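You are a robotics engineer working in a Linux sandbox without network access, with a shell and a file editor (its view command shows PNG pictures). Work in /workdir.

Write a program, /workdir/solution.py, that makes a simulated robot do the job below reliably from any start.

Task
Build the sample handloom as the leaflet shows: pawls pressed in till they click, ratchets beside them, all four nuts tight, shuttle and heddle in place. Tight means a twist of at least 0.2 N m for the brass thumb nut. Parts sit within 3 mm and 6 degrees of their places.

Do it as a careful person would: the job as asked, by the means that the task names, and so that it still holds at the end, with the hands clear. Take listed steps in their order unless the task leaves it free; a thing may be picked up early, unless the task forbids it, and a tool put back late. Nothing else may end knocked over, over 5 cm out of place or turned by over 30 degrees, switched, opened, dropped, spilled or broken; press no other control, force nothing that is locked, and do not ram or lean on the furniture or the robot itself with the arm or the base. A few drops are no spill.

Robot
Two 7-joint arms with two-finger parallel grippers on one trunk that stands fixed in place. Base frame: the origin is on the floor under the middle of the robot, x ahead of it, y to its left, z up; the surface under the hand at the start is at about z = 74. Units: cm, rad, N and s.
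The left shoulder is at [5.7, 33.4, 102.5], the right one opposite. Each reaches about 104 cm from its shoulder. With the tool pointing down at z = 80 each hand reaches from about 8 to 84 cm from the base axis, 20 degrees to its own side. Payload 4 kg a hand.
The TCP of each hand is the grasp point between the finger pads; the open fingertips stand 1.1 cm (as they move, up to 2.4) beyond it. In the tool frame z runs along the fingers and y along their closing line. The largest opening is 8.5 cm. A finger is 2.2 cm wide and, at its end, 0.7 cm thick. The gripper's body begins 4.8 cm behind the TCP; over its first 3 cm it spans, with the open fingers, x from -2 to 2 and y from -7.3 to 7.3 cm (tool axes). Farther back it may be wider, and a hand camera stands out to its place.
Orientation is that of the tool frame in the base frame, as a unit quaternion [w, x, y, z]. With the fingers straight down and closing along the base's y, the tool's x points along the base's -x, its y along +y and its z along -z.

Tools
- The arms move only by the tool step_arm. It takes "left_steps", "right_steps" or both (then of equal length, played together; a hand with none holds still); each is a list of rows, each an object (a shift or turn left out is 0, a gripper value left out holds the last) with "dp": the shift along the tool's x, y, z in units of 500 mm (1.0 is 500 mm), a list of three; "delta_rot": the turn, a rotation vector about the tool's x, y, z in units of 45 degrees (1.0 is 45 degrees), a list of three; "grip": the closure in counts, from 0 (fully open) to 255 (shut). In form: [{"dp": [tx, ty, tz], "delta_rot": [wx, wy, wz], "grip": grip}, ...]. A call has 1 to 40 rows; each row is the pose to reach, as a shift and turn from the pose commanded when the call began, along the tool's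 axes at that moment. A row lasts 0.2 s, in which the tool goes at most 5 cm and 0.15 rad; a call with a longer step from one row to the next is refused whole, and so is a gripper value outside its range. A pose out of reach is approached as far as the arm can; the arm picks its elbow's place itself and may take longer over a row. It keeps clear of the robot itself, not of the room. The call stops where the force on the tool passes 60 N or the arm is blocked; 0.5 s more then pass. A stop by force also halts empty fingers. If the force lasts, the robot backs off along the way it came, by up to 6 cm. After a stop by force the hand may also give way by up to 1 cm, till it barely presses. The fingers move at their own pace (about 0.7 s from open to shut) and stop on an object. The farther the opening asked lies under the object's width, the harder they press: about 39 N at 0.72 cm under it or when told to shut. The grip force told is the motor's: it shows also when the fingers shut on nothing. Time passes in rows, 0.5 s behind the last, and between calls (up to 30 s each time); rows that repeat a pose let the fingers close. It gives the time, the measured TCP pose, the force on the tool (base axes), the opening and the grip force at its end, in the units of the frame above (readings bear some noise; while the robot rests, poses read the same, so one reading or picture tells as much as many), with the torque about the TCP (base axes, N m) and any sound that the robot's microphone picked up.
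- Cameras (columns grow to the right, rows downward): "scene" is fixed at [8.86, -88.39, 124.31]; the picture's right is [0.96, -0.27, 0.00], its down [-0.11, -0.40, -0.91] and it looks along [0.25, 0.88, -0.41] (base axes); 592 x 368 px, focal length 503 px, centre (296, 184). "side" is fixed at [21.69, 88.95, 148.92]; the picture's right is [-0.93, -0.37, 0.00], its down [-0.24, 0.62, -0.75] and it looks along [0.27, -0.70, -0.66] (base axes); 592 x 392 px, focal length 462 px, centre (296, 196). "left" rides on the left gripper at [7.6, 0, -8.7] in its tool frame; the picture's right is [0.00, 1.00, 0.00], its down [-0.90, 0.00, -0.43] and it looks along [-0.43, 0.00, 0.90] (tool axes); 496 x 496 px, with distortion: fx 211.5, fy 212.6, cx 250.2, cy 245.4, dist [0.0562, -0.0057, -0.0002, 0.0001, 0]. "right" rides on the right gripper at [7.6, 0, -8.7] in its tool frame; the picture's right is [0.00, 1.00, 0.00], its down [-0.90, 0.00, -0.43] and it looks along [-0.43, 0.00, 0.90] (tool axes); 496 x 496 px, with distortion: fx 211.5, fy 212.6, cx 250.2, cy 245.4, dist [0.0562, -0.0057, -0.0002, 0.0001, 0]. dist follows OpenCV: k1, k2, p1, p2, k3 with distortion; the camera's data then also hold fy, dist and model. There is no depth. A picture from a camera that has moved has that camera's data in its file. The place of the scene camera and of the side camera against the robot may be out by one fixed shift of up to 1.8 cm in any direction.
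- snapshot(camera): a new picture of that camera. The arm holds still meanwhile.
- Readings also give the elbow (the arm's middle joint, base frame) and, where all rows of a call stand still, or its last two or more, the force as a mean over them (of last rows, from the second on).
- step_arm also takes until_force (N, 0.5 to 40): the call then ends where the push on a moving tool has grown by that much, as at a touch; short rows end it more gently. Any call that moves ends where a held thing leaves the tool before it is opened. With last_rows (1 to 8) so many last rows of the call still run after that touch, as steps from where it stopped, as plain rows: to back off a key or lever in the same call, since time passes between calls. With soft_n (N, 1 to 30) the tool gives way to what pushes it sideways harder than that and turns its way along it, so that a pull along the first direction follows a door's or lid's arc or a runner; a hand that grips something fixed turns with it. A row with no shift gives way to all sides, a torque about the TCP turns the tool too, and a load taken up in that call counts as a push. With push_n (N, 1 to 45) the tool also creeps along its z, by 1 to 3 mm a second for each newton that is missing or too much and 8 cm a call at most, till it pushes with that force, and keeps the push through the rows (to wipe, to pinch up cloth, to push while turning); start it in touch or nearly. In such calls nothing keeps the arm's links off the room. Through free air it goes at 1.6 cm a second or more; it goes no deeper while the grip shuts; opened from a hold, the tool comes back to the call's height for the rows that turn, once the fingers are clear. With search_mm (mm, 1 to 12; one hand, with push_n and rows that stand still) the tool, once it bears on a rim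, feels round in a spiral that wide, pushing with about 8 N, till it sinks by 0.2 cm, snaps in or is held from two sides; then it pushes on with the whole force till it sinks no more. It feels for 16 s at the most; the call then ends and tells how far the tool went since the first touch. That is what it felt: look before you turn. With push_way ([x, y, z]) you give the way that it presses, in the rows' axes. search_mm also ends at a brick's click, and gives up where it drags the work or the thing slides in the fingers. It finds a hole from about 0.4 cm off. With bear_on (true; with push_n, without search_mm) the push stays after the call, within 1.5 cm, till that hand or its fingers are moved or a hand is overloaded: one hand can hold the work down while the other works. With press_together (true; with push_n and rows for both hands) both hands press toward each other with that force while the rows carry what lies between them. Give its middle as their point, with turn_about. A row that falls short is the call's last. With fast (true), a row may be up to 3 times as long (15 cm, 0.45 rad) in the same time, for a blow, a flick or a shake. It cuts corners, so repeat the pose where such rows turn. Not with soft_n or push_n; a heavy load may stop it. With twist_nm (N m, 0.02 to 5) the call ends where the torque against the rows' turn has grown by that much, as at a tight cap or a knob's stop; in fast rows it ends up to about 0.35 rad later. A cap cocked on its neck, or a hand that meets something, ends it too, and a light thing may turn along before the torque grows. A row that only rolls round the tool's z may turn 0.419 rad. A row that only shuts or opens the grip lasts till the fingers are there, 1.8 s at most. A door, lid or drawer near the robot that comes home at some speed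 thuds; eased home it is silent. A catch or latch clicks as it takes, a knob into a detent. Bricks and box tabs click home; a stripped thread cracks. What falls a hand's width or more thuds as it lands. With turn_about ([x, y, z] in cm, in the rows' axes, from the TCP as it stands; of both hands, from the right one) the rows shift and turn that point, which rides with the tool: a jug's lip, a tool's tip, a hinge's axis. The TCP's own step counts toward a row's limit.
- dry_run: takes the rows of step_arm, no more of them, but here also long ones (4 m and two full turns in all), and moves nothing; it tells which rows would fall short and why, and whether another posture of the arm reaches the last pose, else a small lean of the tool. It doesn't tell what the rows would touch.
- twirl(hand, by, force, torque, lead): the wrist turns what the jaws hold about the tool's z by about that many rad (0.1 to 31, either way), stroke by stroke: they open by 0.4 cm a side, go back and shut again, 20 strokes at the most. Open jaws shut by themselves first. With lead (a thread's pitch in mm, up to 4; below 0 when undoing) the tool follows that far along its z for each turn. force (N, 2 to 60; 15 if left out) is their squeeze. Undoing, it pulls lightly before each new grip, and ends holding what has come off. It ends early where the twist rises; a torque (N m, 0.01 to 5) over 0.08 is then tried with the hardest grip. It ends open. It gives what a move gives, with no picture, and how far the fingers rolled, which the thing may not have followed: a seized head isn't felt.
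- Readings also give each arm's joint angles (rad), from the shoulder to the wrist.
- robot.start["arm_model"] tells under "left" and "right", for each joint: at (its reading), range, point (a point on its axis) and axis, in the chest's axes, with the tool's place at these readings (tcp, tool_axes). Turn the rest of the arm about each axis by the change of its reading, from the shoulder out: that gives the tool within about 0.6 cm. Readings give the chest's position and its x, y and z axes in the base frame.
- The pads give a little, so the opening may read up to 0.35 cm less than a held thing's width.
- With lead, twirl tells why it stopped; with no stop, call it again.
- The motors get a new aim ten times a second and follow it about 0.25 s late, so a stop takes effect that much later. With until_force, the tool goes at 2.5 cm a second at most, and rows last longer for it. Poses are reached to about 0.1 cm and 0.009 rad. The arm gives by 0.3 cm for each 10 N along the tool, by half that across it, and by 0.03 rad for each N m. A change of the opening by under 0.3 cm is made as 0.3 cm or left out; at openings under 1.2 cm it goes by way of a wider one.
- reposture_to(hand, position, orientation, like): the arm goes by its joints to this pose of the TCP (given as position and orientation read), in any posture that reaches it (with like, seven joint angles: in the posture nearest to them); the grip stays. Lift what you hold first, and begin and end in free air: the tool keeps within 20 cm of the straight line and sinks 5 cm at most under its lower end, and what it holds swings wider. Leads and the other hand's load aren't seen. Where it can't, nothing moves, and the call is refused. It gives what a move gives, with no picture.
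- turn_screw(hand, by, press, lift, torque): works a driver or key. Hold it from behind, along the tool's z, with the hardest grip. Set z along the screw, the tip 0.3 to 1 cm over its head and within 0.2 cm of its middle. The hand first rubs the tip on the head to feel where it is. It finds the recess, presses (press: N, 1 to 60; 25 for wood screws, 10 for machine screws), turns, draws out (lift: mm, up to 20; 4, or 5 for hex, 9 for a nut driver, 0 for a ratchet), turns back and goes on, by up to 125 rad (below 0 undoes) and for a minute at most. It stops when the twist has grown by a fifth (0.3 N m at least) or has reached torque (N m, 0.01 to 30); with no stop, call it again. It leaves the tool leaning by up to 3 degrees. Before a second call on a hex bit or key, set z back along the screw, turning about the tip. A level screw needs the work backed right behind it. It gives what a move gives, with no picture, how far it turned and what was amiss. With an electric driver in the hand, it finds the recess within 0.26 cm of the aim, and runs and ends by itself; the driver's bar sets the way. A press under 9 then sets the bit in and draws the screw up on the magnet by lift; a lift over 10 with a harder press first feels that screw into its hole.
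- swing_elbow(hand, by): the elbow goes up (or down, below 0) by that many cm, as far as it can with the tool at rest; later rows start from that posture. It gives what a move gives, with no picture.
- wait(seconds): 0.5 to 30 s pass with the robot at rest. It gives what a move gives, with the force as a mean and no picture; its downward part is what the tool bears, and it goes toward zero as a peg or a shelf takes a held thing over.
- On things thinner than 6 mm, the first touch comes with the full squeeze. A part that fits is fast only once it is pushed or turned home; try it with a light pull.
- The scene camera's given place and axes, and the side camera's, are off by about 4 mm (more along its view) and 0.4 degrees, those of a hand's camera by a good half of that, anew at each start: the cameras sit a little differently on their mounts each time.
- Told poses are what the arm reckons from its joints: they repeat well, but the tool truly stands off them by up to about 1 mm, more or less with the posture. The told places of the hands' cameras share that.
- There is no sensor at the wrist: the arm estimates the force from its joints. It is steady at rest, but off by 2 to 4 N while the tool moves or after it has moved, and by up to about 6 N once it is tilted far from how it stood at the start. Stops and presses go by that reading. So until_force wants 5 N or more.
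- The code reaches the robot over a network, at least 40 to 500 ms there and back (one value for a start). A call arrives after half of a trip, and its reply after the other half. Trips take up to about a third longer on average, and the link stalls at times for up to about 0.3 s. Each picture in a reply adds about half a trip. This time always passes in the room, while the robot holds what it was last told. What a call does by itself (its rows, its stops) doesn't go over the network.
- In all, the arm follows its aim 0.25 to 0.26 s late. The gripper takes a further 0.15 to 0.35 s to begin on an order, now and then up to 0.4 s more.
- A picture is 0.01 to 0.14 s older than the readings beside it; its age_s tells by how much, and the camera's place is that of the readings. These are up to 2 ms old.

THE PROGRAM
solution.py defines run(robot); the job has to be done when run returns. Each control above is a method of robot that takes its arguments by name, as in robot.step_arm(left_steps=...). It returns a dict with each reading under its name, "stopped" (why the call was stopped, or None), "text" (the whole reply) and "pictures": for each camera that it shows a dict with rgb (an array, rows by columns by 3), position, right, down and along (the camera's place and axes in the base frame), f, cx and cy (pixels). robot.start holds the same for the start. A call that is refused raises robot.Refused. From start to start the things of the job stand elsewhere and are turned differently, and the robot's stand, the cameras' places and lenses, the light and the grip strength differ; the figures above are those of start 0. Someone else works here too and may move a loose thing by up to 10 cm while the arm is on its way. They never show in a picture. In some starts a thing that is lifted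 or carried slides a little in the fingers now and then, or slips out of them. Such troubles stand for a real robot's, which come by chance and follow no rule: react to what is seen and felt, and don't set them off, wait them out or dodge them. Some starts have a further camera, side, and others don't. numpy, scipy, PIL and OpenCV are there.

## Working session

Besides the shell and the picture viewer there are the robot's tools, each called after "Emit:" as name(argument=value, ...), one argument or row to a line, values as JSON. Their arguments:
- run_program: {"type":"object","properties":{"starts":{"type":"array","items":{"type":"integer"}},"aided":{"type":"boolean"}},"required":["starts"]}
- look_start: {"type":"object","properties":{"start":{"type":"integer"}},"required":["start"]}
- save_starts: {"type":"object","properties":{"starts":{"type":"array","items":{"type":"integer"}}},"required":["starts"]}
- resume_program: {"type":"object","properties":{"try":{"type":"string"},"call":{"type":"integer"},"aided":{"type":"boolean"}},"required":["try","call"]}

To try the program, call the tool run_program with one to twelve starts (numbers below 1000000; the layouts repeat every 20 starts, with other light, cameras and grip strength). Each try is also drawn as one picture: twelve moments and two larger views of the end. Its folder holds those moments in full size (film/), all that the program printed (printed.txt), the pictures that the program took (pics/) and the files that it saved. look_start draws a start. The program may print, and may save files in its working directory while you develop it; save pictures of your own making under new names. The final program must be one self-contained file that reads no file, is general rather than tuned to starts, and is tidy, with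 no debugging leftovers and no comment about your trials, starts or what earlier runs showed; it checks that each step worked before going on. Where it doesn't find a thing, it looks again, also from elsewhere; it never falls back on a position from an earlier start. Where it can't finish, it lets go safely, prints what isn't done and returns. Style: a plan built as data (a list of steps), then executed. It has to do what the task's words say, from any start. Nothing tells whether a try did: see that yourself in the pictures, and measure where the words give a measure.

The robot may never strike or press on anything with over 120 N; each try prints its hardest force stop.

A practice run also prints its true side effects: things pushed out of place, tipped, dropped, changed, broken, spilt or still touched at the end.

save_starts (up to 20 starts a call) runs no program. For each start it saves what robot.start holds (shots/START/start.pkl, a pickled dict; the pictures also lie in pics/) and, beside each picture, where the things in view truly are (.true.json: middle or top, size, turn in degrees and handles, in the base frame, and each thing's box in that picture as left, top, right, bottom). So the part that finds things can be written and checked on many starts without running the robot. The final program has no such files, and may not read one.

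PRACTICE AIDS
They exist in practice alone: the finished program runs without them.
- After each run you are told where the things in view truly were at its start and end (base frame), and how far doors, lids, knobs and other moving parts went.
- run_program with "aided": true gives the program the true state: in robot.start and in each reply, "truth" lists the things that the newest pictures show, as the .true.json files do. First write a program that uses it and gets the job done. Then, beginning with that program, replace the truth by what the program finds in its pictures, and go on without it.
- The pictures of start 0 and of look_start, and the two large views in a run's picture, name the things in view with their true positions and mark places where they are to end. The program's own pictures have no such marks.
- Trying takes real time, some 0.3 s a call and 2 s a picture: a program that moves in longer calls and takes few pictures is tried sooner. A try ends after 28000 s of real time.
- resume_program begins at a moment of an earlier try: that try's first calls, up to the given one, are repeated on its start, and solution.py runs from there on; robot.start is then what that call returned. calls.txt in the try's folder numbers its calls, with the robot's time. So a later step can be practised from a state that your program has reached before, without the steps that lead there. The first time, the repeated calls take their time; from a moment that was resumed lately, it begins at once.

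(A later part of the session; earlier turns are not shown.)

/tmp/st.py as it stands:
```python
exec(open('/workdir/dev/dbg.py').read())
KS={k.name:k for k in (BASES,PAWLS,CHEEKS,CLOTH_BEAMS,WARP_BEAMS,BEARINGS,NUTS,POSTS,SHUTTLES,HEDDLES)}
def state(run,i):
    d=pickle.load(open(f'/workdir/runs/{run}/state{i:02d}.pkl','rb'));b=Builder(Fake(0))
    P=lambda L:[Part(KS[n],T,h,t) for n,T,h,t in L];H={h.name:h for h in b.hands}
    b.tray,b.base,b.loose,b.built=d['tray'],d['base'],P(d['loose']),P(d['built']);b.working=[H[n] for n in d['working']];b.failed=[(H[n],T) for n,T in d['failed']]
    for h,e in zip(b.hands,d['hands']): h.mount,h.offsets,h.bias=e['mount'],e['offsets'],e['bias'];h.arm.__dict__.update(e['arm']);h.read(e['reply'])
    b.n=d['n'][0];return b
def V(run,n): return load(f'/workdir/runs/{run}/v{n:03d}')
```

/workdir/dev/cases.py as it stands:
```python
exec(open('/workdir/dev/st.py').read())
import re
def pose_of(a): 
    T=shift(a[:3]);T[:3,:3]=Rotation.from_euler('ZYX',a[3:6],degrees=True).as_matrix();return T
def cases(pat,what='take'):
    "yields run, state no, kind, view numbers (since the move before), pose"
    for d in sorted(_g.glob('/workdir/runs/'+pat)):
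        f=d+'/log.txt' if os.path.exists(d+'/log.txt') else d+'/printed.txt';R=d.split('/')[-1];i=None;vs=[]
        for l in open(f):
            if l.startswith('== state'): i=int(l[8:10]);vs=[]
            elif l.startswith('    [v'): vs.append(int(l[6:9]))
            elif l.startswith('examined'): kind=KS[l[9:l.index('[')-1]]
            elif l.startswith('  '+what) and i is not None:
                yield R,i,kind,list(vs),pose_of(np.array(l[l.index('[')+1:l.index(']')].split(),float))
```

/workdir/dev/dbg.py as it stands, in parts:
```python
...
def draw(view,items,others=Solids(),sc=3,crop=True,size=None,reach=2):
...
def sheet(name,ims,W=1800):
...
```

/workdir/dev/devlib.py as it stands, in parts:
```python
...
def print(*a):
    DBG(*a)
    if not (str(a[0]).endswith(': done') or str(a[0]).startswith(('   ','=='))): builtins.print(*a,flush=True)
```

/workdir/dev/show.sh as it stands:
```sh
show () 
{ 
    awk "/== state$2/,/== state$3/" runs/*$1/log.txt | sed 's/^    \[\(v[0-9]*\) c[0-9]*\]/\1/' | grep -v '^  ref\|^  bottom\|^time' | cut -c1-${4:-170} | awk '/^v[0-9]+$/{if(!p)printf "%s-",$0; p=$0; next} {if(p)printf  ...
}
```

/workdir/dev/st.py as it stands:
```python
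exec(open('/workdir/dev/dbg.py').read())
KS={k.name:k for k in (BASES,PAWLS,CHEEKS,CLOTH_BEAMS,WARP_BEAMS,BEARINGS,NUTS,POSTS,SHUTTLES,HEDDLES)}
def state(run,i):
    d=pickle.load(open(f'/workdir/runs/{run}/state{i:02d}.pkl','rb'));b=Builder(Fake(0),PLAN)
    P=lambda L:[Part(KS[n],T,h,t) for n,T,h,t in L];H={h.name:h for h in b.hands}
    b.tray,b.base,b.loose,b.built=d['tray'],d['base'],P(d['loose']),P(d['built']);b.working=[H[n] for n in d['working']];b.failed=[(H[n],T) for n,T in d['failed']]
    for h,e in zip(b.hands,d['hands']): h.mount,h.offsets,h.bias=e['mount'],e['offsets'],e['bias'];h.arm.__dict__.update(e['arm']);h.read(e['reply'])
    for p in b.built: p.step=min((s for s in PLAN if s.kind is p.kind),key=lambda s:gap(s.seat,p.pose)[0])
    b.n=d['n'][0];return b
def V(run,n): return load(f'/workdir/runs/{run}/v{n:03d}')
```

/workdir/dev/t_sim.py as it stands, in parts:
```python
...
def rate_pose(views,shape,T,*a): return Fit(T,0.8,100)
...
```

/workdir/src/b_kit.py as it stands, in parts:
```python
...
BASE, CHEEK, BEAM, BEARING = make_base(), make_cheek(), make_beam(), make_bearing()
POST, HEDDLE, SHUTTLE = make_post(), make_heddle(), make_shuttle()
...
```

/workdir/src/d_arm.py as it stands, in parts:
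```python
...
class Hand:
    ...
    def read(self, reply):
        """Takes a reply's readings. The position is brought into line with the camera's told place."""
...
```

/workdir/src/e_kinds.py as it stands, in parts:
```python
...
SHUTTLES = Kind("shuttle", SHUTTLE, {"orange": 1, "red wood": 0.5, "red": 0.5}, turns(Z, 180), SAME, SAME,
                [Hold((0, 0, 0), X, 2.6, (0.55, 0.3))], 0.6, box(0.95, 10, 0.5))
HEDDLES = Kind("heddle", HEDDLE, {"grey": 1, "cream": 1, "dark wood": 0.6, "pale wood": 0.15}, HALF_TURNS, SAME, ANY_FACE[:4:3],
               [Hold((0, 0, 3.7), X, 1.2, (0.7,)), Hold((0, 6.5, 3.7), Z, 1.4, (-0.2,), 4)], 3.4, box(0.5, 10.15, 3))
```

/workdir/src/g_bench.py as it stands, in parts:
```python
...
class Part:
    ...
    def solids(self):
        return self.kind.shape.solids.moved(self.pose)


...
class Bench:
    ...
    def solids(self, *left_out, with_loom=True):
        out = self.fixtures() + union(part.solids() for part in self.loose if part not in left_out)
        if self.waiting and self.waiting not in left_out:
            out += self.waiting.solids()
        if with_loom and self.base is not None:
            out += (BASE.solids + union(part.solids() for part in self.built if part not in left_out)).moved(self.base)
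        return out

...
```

```bash
cd /workdir; cat > /tmp/a.py <<'E'
exec(open('/workdir/dev/cases.py').read())
R='023_start113';b=state(R,7);p=[p for p in b.loose if p.kind is HEDDLES][0];sol=b.solids(p)
ims=[]
for ns,T in (((140,141,142),pose_of(np.array([49.49,35.56,79.2,90.11,0.11,0.07]))),((201,202,203),pose_of(np.array([51.36,27.96,79.18,114.35,0,0])))):
    for n in ns:
        v=V(R,n);print(n,rate_pose([v],HEDDLE,T,sol));ims.append(draw(v,[(HEDDLE,T)],sol,size=600))
sheet('h',ims)
E
python3 /tmp/a.py | grep -o 'support.*'
```

```text
support=np.float64(0.5809136221583842), count=298, merit=0.0)
support=np.float64(0.49660921856205953), count=298, merit=0.0)
support=np.float64(0.579184752448593), count=302, merit=0.0)
support=np.float64(0.5168746929765011), count=322, merit=0.0)
support=np.float64(0.5168768289612559), count=322, merit=0.0)
support=np.float64(0.6245551481182122), count=117, merit=0.0)
```

View /workdir/v/h.png

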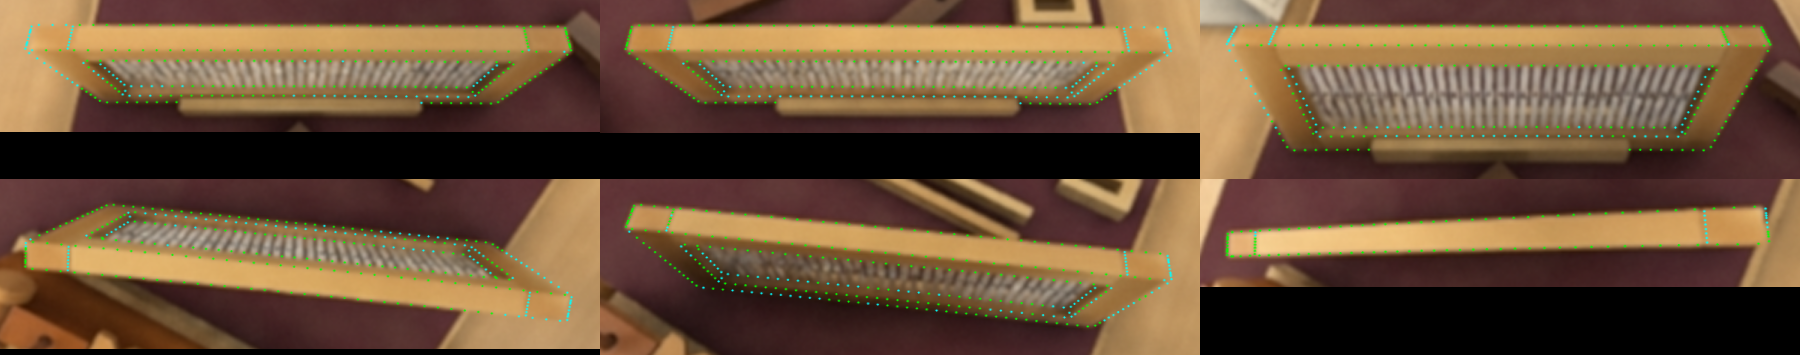

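```bash
cd /workdir; cat > dev/supp.py <<'E'
import glob,re,sys,numpy as np,collections
D=collections.defaultdict(list)
for f in glob.glob('/workdir/runs/%s/log.txt'%sys.argv[1]):
    last={}
    for l in open(f):
        m=re.match(r'examined (.*?) \[.*\] ([\d.]+) (\d)',l)
        if m: last=(m[1],float(m[2]));continue
        if l.startswith('move') and last: D['examined '+last[0]].append(last[1])
        m=re.match(r'  take .*\] ([\d.]+) ([\d.]+) (\d+)',l)
        if m and last: D['take '+last[0]].append(float(m[2]))
        m=re.match(r'  confirm (.*?) \[.*\] ([\d.]+) (\d+)',l)
        if m: D['confirm '+m[1]].append(float(m[2]))
        m=re.match(r'found (.*?) \[.*\] ([\d.]+)',l)
        if m: D['found '+m[1]].append(float(m[2]))
        m=re.match(r'  base .*\] ([\d.]+) (\d+)',l)
        if m: D['base'].append(float(m[1]))
for k in sorted(D): a=np.sort(D[k]);print('%-26s n%4d'%(k,len(a)),a[:7],np.median(a).round(2))
E
python3 dev/supp.py '02[13]_*'
```

```text
base                       n 808 [0.49 0.49 0.5  0.51 0.51 0.51 0.52] 0.68
confirm [-0.01 -0.1 0.59]  n   1 [0.81] 0.81
confirm [-0.01 -0.53 1.34] n   1 [0.67] 0.67
confirm [-0.01 -0.62 1.35] n   1 [0.78] 0.78
confirm [-0.01 -0.73 1.03] n   1 [0.78] 0.78
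confirm [-0.01 -0.92 1.66] n   1 [0.73] 0.73
confirm [-0.01 -1.03 0.69] n   1 [0.69] 0.69
confirm [-0.01 -1.11 1.03] n   1 [0.65] 0.65
confirm [-0.01 0 -0.23]    n   1 [0.69] 0.69
confirm [-0.01 0.76 -0.97] n   1 [0.75] 0.75
confirm [-0.01 1.32 -0.93] n   1 [0.75] 0.75
confirm [-0.01 1.64 -0.71] n   1 [0.74] 0.74
confirm [-0.01 3.2 0.1]    n   1 [0.67] 0.67
confirm [-0.02 0.53 -0.58] n   1 [0.73] 0.73
confirm [-0.03 0.67 -0.34] n   1 [0.77] 0.77
confirm [-0.04 -0.08 -0.15] n   1 [0.82] 0.82
confirm [-0.04 -0.1 -0.6]  n   1 [0.83] 0.83
confirm [-0.04 -0.13 -0.24] n   1 [0.82] 0.82
confirm [-0.04 -0.74 0.05] n   1 [0.76] 0.76
confirm [-0.04 0.01 -0.17] n   1 [0.87] 0.87
confirm [-0.05 -0.7 0.01]  n   1 [0.71] 0.71
confirm [-0.05 0 -0.2]     n   1 [0.47] 0.47
confirm [-0.06 -0.29 -0.13] n   1 [0.35] 0.35
confirm [-0.06 -0.53 -0.14] n   1 [0.38] 0.38
confirm [-0.06 0 0.06]     n   1 [0.65] 0.65
confirm [-0.06 0 0]        n   1 [0.44] 0.44
confirm [-0.07 0 -0.03]    n   1 [0.47] 0.47
confirm [-0.09 -0.47 0.16] n   1 [0.57] 0.57
confirm [-0.1 0 -0.15]     n   1 [0.59] 0.59
confirm [-0.11 0 -0.34]    n   1 [0.52] 0.52
confirm [-0.11 0.13 0.12]  n   1 [0.8] 0.8
confirm [-0.12 -0.33 -0.35] n   1 [0.36] 0.36
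confirm [-0.12 -1.01 -0.53] n   1 [0.83] 0.83
confirm [-0.14 -0.01 1.5]  n   1 [0.64] 0.64
confirm [-0.14 0 -0.3]     n   1 [0.48] 0.48
confirm [-0.15 0 -0.51]    n   1 [0.55] 0.55
confirm [-0.15 0 1.51]     n   1 [0.62] 0.62
confirm [-0.15 0.27 0.48]  n   1 [0.7] 0.7
confirm [-0.16 0 -0.31]    n   1 [0.51] 0.51
confirm [-0.16 0.01 0.46]  n   1 [0.82] 0.82
confirm [-0.18 -0.01 -0.24] n   1 [0.6] 0.6
confirm [-0.18 -0.01 1.4]  n   1 [0.65] 0.65
confirm [-0.18 0 -0.69]    n   1 [0.48] 0.48
confirm [-0.19 0 -0.13]    n   1 [0.61] 0.61
confirm [-0.2 0 -0.21]     n   1 [0.45] 0.45
confirm [-0.21 -0.55 -0.75] n   1 [0.27] 0.27
confirm [-0.24 0 -0.19]    n   1 [0.58] 0.58
confirm [-0.24 0.44 -1.69] n   1 [0.72] 0.72
confirm [-0.25 -0.5 -0.15] n   1 [0.72] 0.72
confirm [-0.25 0 -0.57]    n   1 [0.44] 0.44
confirm [-0.26 -0.06 -0.01] n   1 [0.84] 0.84
confirm [-0.26 0 -0.46]    n   1 [0.56] 0.56
confirm [-0.27 -0.69 -0.33] n   1 [0.82] 0.82
confirm [-0.43 -1.25 0.37] n   1 [0.83] 0.83
confirm [-0.56 0.77 0]     n   1 [0.73] 0.73
confirm [-0.57 -0.15 -0.32] n   1 [0.79] 0.79
confirm [-0.66 -0.92 0.89] n   1 [0.78] 0.78
confirm [-0.73 -0.25 -0.07] n   1 [0.77] 0.77
confirm [-0.73 -0.46 0.53] n   1 [0.76] 0.76
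confirm [-0.75 -0.16 -0.45] n   1 [0.74] 0.74
confirm [-0.79 -0.67 0.6]  n   1 [0.73] 0.73
confirm [-0.9 0.99 -0.46]  n   1 [0.7] 0.7
confirm [-1.01 1.94 0.11]  n   1 [0.67] 0.67
confirm [-1.05 1.05 0.09]  n   1 [0.81] 0.81
confirm [-1.36 0.6 0.21]   n   1 [0.73] 0.73
confirm [-1.74 1.31 -0.89] n   1 [0.67] 0.67
confirm [0 -0.06 1.42]     n   1 [0.68] 0.68
confirm [0 -0.15 0.81]     n   1 [0.79] 0.79
confirm [0 -0.16 0.8]      n   1 [0.71] 0.71
confirm [0 -0.21 -0.54]    n   1 [0.74] 0.74
confirm [0 -0.23 0.74]     n   1 [0.69] 0.69
confirm [0 -0.24 1.01]     n   1 [0.7] 0.7
confirm [0 -0.34 -0.67]    n   1 [0.72] 0.72
confirm [0 -0.39 -0.54]    n   1 [0.77] 0.77
confirm [0 -0.5 0.28]      n   1 [0.73] 0.73
confirm [0 -0.53 -0.7]     n   1 [0.76] 0.76
confirm [0 -0.53 -1.15]    n   1 [0.75] 0.75
confirm [0 -0.56 0.24]     n   1 [0.62] 0.62
confirm [0 -0.6 0.49]      n   1 [0.7] 0.7
confirm [0 -0.66 0.32]     n   1 [0.81] 0.81
confirm [0 -0.7 0.49]      n   1 [0.74] 0.74
confirm [0 -0.73 0.39]     n   1 [0.64] 0.64
confirm [0 -0.98 -0.3]     n   1 [0.75] 0.75
confirm [0 -1.05 -0.39]    n   1 [0.69] 0.69
confirm [0 -1.11 0.11]     n   1 [0.76] 0.76
confirm [0 -1.16 -0.43]    n   1 [0.72] 0.72
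confirm [0 -1.52 -0.08]    n   1 [0.7] 0.7
confirm [0 -1.54 -0.07]    n   1 [0.71] 0.71
confirm [0 0 -0.08]        n   1 [0.45] 0.45
confirm [0 0 0.17]         n   1 [0.66] 0.66
confirm [0 0.01 0.48]      n   1 [0.69] 0.69
confirm [0 0.02 -0.09]     n   1 [0.77] 0.77
confirm [0 0.03 1.25]      n   1 [0.73] 0.73
confirm [0 0.05 -0.18]     n   1 [0.71] 0.71
confirm [0 0.09 -0.27]     n   1 [0.87] 0.87
confirm [0 0.09 0.72]      n   1 [0.7] 0.7
confirm [0 0.28 0.74]      n   1 [0.75] 0.75
confirm [0 0.34 0.17]      n   1 [0.63] 0.63
confirm [0 0.34 1.89]      n   1 [0.71] 0.71
confirm [0 0.35 -0.71]     n   1 [0.77] 0.77
confirm [0 0.42 0.96]      n   1 [0.71] 0.71
confirm [0 0.49 0.11]      n   1 [0.71] 0.71
confirm [0 0.56 0.52]      n   1 [0.73] 0.73
confirm [0 0.58 -1.42]     n   1 [0.73] 0.73
confirm [0 0.68 -0.22]     n   1 [0.68] 0.68
confirm [0 0.73 -0.29]     n   1 [0.71] 0.71
confirm [0 0.78 0.26]      n   1 [0.75] 0.75
confirm [0 0.83 -0.26]     n   1 [0.72] 0.72
confirm [0 0.84 -0.07]     n   1 [0.72] 0.72
confirm [0 0.84 0.41]      n   1 [0.66] 0.66
confirm [0 0.87 -0.48]     n   1 [0.75] 0.75
confirm [0 1.15 0.59]      n   1 [0.74] 0.74
confirm [0 1.31 -0.51]     n   1 [0.72] 0.72
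confirm [0 1.31 0.49]      n   1 [0.69] 0.69
confirm [0 1.32 -0.15]     n   1 [0.72] 0.72
confirm [0 1.37 -0.15]     n   1 [0.65] 0.65
confirm [0 1.52 -0.15]     n   1 [0.74] 0.74
confirm [0 2.2 -1.33]      n   1 [0.69] 0.69
confirm [0.01 -0.08 -0.05] n   1 [0.83] 0.83
confirm [0.01 -0.65 -0.5]  n   1 [0.76] 0.76
confirm [0.01 -0.9 -1.16]  n   1 [0.73] 0.73
confirm [0.01 -1.25 -0.54] n   1 [0.75] 0.75
confirm [0.01 -1.74 -0.56] n   1 [0.72] 0.72
confirm [0.02 -0.16 -0.16] n   1 [0.25] 0.25
confirm [0.02 -0.6 -0.01]  n   1 [0.7] 0.7
confirm [0.02 -1.73 -1.26] n   1 [0.77] 0.77
confirm [0.02 -1.9 -1.46]  n   1 [0.68] 0.68
confirm [0.02 2.12 0.67]   n   1 [0.64] 0.64
confirm [0.03 -0.08 0.02]  n   1 [0.84] 0.84
confirm [0.04 -0.21 0.53]  n   1 [0.78] 0.78
confirm [0.05 -0.73 -0.01] n   1 [0.66] 0.66
confirm [0.05 -3.78 -1.4]  n   1 [0.63] 0.63
confirm [0.05 0.11 0.31]   n   1 [0.78] 0.78
confirm [0.06 -0.99 -0.15] n   1 [0.84] 0.84
confirm [0.06 0 -0.19]     n   1 [0.7] 0.7
confirm [0.07 0 -0.03]     n   1 [0.52] 0.52
confirm [0.09 -0.03 0.23]  n   1 [0.8] 0.8
confirm [0.09 0.67 2.92]   n   1 [0.68] 0.68
confirm [0.1 -0.09 0.39]   n   1 [0.85] 0.85
confirm [0.1 -0.34 0.04]   n   1 [0.26] 0.26
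confirm [0.1 -0.43 0.06]   n   1 [0.74] 0.74
confirm [0.12 -0.6 0.97]   n   1 [0.78] 0.78
confirm [0.12 0.46 1.26]   n   1 [0.75] 0.75
confirm [0.13 -0.67 -0.36] n   1 [0.74] 0.74
confirm [0.13 -0.94 -0.09] n   1 [0.83] 0.83
confirm [0.15 -0.69 0.5]   n   1 [0.78] 0.78
confirm [0.15 0.87 0.27]   n   1 [0.76] 0.76
confirm [0.2 0 0.29]       n   1 [0.69] 0.69
confirm [0.22 -0.03 -0.13] n   1 [0.8] 0.8
confirm [0.23 -0.05 -0.74] n   1 [0.78] 0.78
confirm [0.24 0 0]         n   1 [0.69] 0.69
confirm [0.25 0.51 -1.51]  n   1 [0.7] 0.7
confirm [0.26 0.05 -2.02]  n   1 [0.67] 0.67
confirm [0.27 -2.71 0.33]  n   1 [0.68] 0.68
confirm [0.33 -8.62 -0.04] n   1 [0.77] 0.77
confirm [0.35 0.22 -0.06]  n   1 [0.81] 0.81
confirm [0.35 1.83 0.21]   n   1 [0.72] 0.72
confirm [0.36 -0.07 0.55]  n   1 [0.35] 0.35
confirm [0.36 -9.42 -0.05] n   1 [0.79] 0.79
confirm [0.38 -9.95 -0.06] n   1 [0.79] 0.79
confirm [0.43 0.06 -1.32]  n   1 [0.75] 0.75
confirm [0.44 -0.04 0.71]  n   1 [0.34] 0.34
confirm [0.45 0.3 -0.16]   n   1 [0.85] 0.85
confirm [0.46 -0.3 0.36]   n   1 [0.76] 0.76
confirm [0.47 0.23 0.28]   n   1 [0.64] 0.64
confirm [0.5 -0.15 0.63]   n   1 [0.38] 0.38
confirm [0.53 -0.91 -0.24] n   1 [0.79] 0.79
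confirm [0.55 -0.71 -0.2]  n   1 [0.84] 0.84
confirm [0.56 0.42 -0.08]  n   1 [0.79] 0.79
confirm [0.64 0.47 -0.23]  n   1 [0.79] 0.79
confirm [0.68 1.44 0.33]   n   1 [0.69] 0.69
confirm [0.75 0.56 0.08]   n   1 [0.73] 0.73
confirm [0.76 0.05 1.11]   n   1 [0.74] 0.74
confirm [0.78 0.34 -1.05]  n   1 [0.7] 0.7
confirm [0.79 0.59 -0.29]  n   1 [0.81] 0.81
confirm [0.82 -0.5 -0.07]  n   1 [0.87] 0.87
confirm [1.01 -0.33 0.55]  n   1 [0.73] 0.73
confirm [1.04 -0.15 -0.77] n   1 [0.78] 0.78
confirm [1.12 -0.44 -0.71] n   1 [0.75] 0.75
confirm [1.22 -1.18 1.33]  n   1 [0.77] 0.77
confirm [1.37 -0.42 0.02]  n   1 [0.75] 0.75
confirm [1.41 -1.02 -0.09] n   1 [0.85] 0.85
confirm [1.84 -0.07 -0.18] n   1 [0.77] 0.77
confirm cheek              n  30 [0.72 0.74 0.75 0.75 0.77 0.78 0.78] 0.8
confirm cloth beam         n  25 [0.47 0.49 0.49 0.51 0.51 0.52 0.53] 0.64
confirm heddle             n   4 [0.65 0.66 0.68 0.76] 0.67
confirm heddle block       n  32 [0.65 0.67 0.68 0.68 0.69 0.69 0.69] 0.76
confirm shuttle            n   9 [0.75 0.76 0.77 0.78 0.78 0.78 0.8 ] 0.78
confirm warp beam          n  46 [0.51 0.54 0.55 0.56 0.56 0.58 0.59] 0.64
examined bearing block     n  36 [0.69 0.7  0.71 0.74 0.75 0.76 0.76] 0.8
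examined cheek             n  33 [0.65 0.68 0.7  0.7  0.73 0.74 0.74] 0.81
examined cloth beam        n  14 [0.65 0.65 0.66 0.67 0.68 0.71 0.71] 0.72
examined heddle            n  13 [0.56 0.57 0.58 0.59 0.61 0.62 0.62] 0.62
examined heddle block      n  26 [0.64 0.68 0.71 0.72 0.72 0.72 0.73] 0.76
examined pawl              n  19 [0.71 0.73 0.74 0.74 0.75 0.75 0.75] 0.77
examined shuttle           n  14 [0.41 0.64 0.65 0.69 0.69 0.7  0.72] 0.72
examined thumb nut         n  45 [0.69 0.69 0.71 0.71 0.72 0.72 0.72] 0.82
examined warp beam         n  14 [0.61 0.65 0.68 0.68 0.68 0.69 0.7 ] 0.7
found bearing block        n  96 [0.68 0.69 0.72 0.72 0.72 0.72 0.73] 0.79
found cheek                n  44 [0.62 0.65 0.68 0.7  0.71 0.73 0.73] 0.8
found cloth beam           n  22 [0.56 0.57 0.6  0.64 0.64 0.65 0.66] 0.68
found heddle               n  25 [0.57 0.6  0.64 0.64 0.65 0.65 0.65] 0.68
found heddle block         n  43 [0.61 0.66 0.67 0.67 0.69 0.71 0.72] 0.77
found pawl                 n  43 [0.61 0.62 0.63 0.63 0.66 0.66 0.66] 0.71
found shuttle              n  25 [0.6  0.6  0.62 0.66 0.68 0.68 0.69] 0.76
found thumb nut            n  93 [0.42 0.43 0.44 0.44 0.46 0.47 0.5 ] 0.76
found warp beam            n  24 [0.56 0.59 0.59 0.59 0.61 0.62 0.64] 0.67
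take bearing block         n  36 [0.16 0.62 0.7  0.73 0.73 0.76 0.76] 0.82
take cheek                 n  37 [0.72 0.74 0.76 0.76 0.77 0.77 0.77] 0.81
take cloth beam            n  14 [0.57 0.58 0.6  0.63 0.64 0.64 0.66] 0.66
take heddle                n  14 [0.52 0.55 0.58 0.59 0.63 0.67 0.72] 0.74
take heddle block          n  26 [0.65 0.67 0.68 0.69 0.72 0.72 0.72] 0.74
take pawl                  n  19 [0.66 0.66 0.66 0.71 0.71 0.71 0.72] 0.73
take shuttle               n  14 [0.61 0.62 0.65 0.67 0.68 0.69 0.72] 0.72
take thumb nut             n  45 [0.66 0.67 0.67 0.68 0.69 0.69 0.69] 0.77
take warp beam             n  14 [0.49 0.5  0.59 0.6  0.6  0.62 0.64] 0.64
```

```bash
cd /workdir; cat > /tmp/a.py <<'E'
exec(open('/workdir/dev/cases.py').read())
R='023_start109';b=state(R,6);p=[p for p in b.loose if p.kind is SHUTTLES][0];sol=b.solids(p)
ims=[]
T=pose_of(np.array([51.04,-11.97,79.79,-60.59,-43.21,23.94]))
for n in (146,147):
    v=V(R,n);ims.append(draw(v,[(SHUTTLE,T)],sol,size=500))
R='023_start118';b=state(R,0);T=pose_of(np.array([59.28,17.17,77.13,0.57,-0.03,-45.91]))
for n in (57,):
    v=V(R,n);ims.append(draw(v,[(CHEEK,T)],size=700))
sheet('h',ims)
E
python3 /tmp/a.py; source dev/show.sh; show 023_start109 07 99 150 | grep -v 'confirm\|base' | head -30; show 023_start116 07 99 150 | grep -v ' base' | head -30;
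```

```text
== state07 at call 693
  unwind right [40.73 7.3 95.17 179.92 17.84 -179.93] [14 -69 103 90 0 180]
v252-v253 examined heddle [49.6 35.36 79.23 89.94 -0.02 0.01] 0.57 2
v254-v254 examined heddle [49.5 35.36 79.14 89.86 0.08 0.03] 0.58 3
move heddle left True 0.55 [49.5 35.37 84.59 -0.14 0.03 179.92] [49.51 7.23 92.05 -89.69 0 -180] (0 0 3.70) 2.60
v255-v255   take left [49.48 35.38 79.14 89.93 0.08 0.03] by [0.02 0.01 0.01 0.07 0 0] 0.58 0.81 116
  held 1.21 [0.01 0.06 -0.02 0.16 0.49 -0.38] [0.2 0.1 1.4]
v256-v256 DROP [49.51 35.29 84.18 89.77 0.46 0.03]
heddle: a heddle slipped out of the left hand
v257-v260 found heddle [49.31 35.36 79.19 90.14 0.05 -0.03] 0.82
v264-v265 examined heddle [49.41 35.33 79.18 90.21 0.03 -0.01] 0.59 2
v266-v266 examined heddle [49.36 35.33 79.16 90.16 0.09 -0.01] 0.59 3
move heddle left True 0.55 [49.36 35.33 84.6 0.16 -0.01 179.91] [49.49 7.23 92.05 89.85 0 -180] (0 0 3.70) 2.60
v267-v267   take left [49.35 35.33 79.15 90.17 0.09 -0.02] by [0.01 0.01 0 0.02 0 0] 0.61 0.80 116
  held 1.21 [0 -0.04 0 -0.28 0.1 -0.14] [-0.7 0.9 1.2]
v268-v269   in hand ([0 0 0] 0.66) 52
  touched 0.06 [-0.7 0.7 0.5]
  led in None [0.04 0.08 2.33 0.02 0.32 0.26] [-0.5 0.5 1.1]
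  lowered [0.03 -0.02 0.01] [0.4 0.3 2.1]
heddle: done
== state07 at call 326
v100-v101 examined heddle [64.45 20.6 79.07 90.21 -0.03 0.03] 0.70 2
move heddle left True 1.17 [64.45 20.6 84.52 -179.79 -0.03 179.97] [61.88 -5.89 92.05 90.38 0 -180] (0 0 3.70) 2.60
v102-v102   take left [64.44 20.61 79.07 -89.83 0.03 -0.04] by [-0.01 -0.01 0 -0.04 0 0] 0.65 0.55 116
  held 1.19 [-0.05 -0.01 -0.02 0.4 -0.04 0.14] [0.3 1.7 2.4]
v103-v103 DROP [64.89 14.32 92.11 -24.41 -0.04 -0.12]
heddle: a heddle slipped out of the left hand
v104-v107 found heddle [61.88 19.99 76.78 131.36 89.18 -13] 0.80
  confirm shuttle [0.13 0.53 0.18] [-0.1 0.07 -0.06] 0.77 521
  confirm heddle block [0.52 -0.61 -0.23] [0.04 0.05 -0.04] 0.76 293
  confirm heddle block [-0.38 0.14 0.4] [0.01 -0.04 0.03] 0.81 314
  confirm cloth beam [0.29 0 -0.4] [-0.03 0.02 -0.03] 0.75 445
  confirm warp beam [-0.06 0 -0.48] [0.04 -0.1 -0.04] 0.78 376
v111-v112 examined heddle [61.95 20.11 76.74 -98.98 89.99 116.59] 0.64 2
move heddle left False 11.68 [61.18 12.67 79.39 54.43 0.01 180] [40.48 -0.52 96.49 -2 0 135] (0 6.50 3.70) 2.80
v113-v113   take left [61.93 20.12 76.74 84.44 -89.99 59.93] by [0 0.01 -0.02 0 0 -0.05] 0.63 0.52 163
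  held 1.53 [-0.03 -0.05 -0.06 -0.14 -0.05 -0.1] [-0.9 0.5 2]
v114-v115   in hand ([0 0 0] 0.78) 109
v116-v117 examined heddle [46.88 0.05 91.86 88.18 -44.75 -0.23] 0.74 2
v118-v118   take right [46.91 0.04 91.86 87.91 -44.93 0.27] by [0 -0.03 0.01 -0.19 -0.18 0.31] 0.74 0.83 113
  held 1.19 [-0.02 0.04 -0.08 0.14 -0.04 -0.12] [0.5 -1 0.7]
v119-v120   in hand ([0 0 0] 0.79) 60
  touched 0.24 [-0.4 -1.3 1.2]
  led in None [0.03 -0.06 2.33 -0.2 -0.24 0.2] [0 0.5 -0.1]
  lowered [0.05 0.03 0.02] [1.1 -1.9 2.6]
  confirm heddle [0.3 -0.82 0.04] [0.08 0.02 -0.11] 0.76 430
heddle: done
  confirm heddle [0.34 -0.26 0.12] [0 0.03 -0.1] 0.66 734
  confirm shuttle [0.03 -1.67 0.05] [-0.11 0.06 -0.05] 0.80 426
  confirm cloth beam [-0.04 0 -0.08] [-0.02 -0 -0.08] 0.68 474
```

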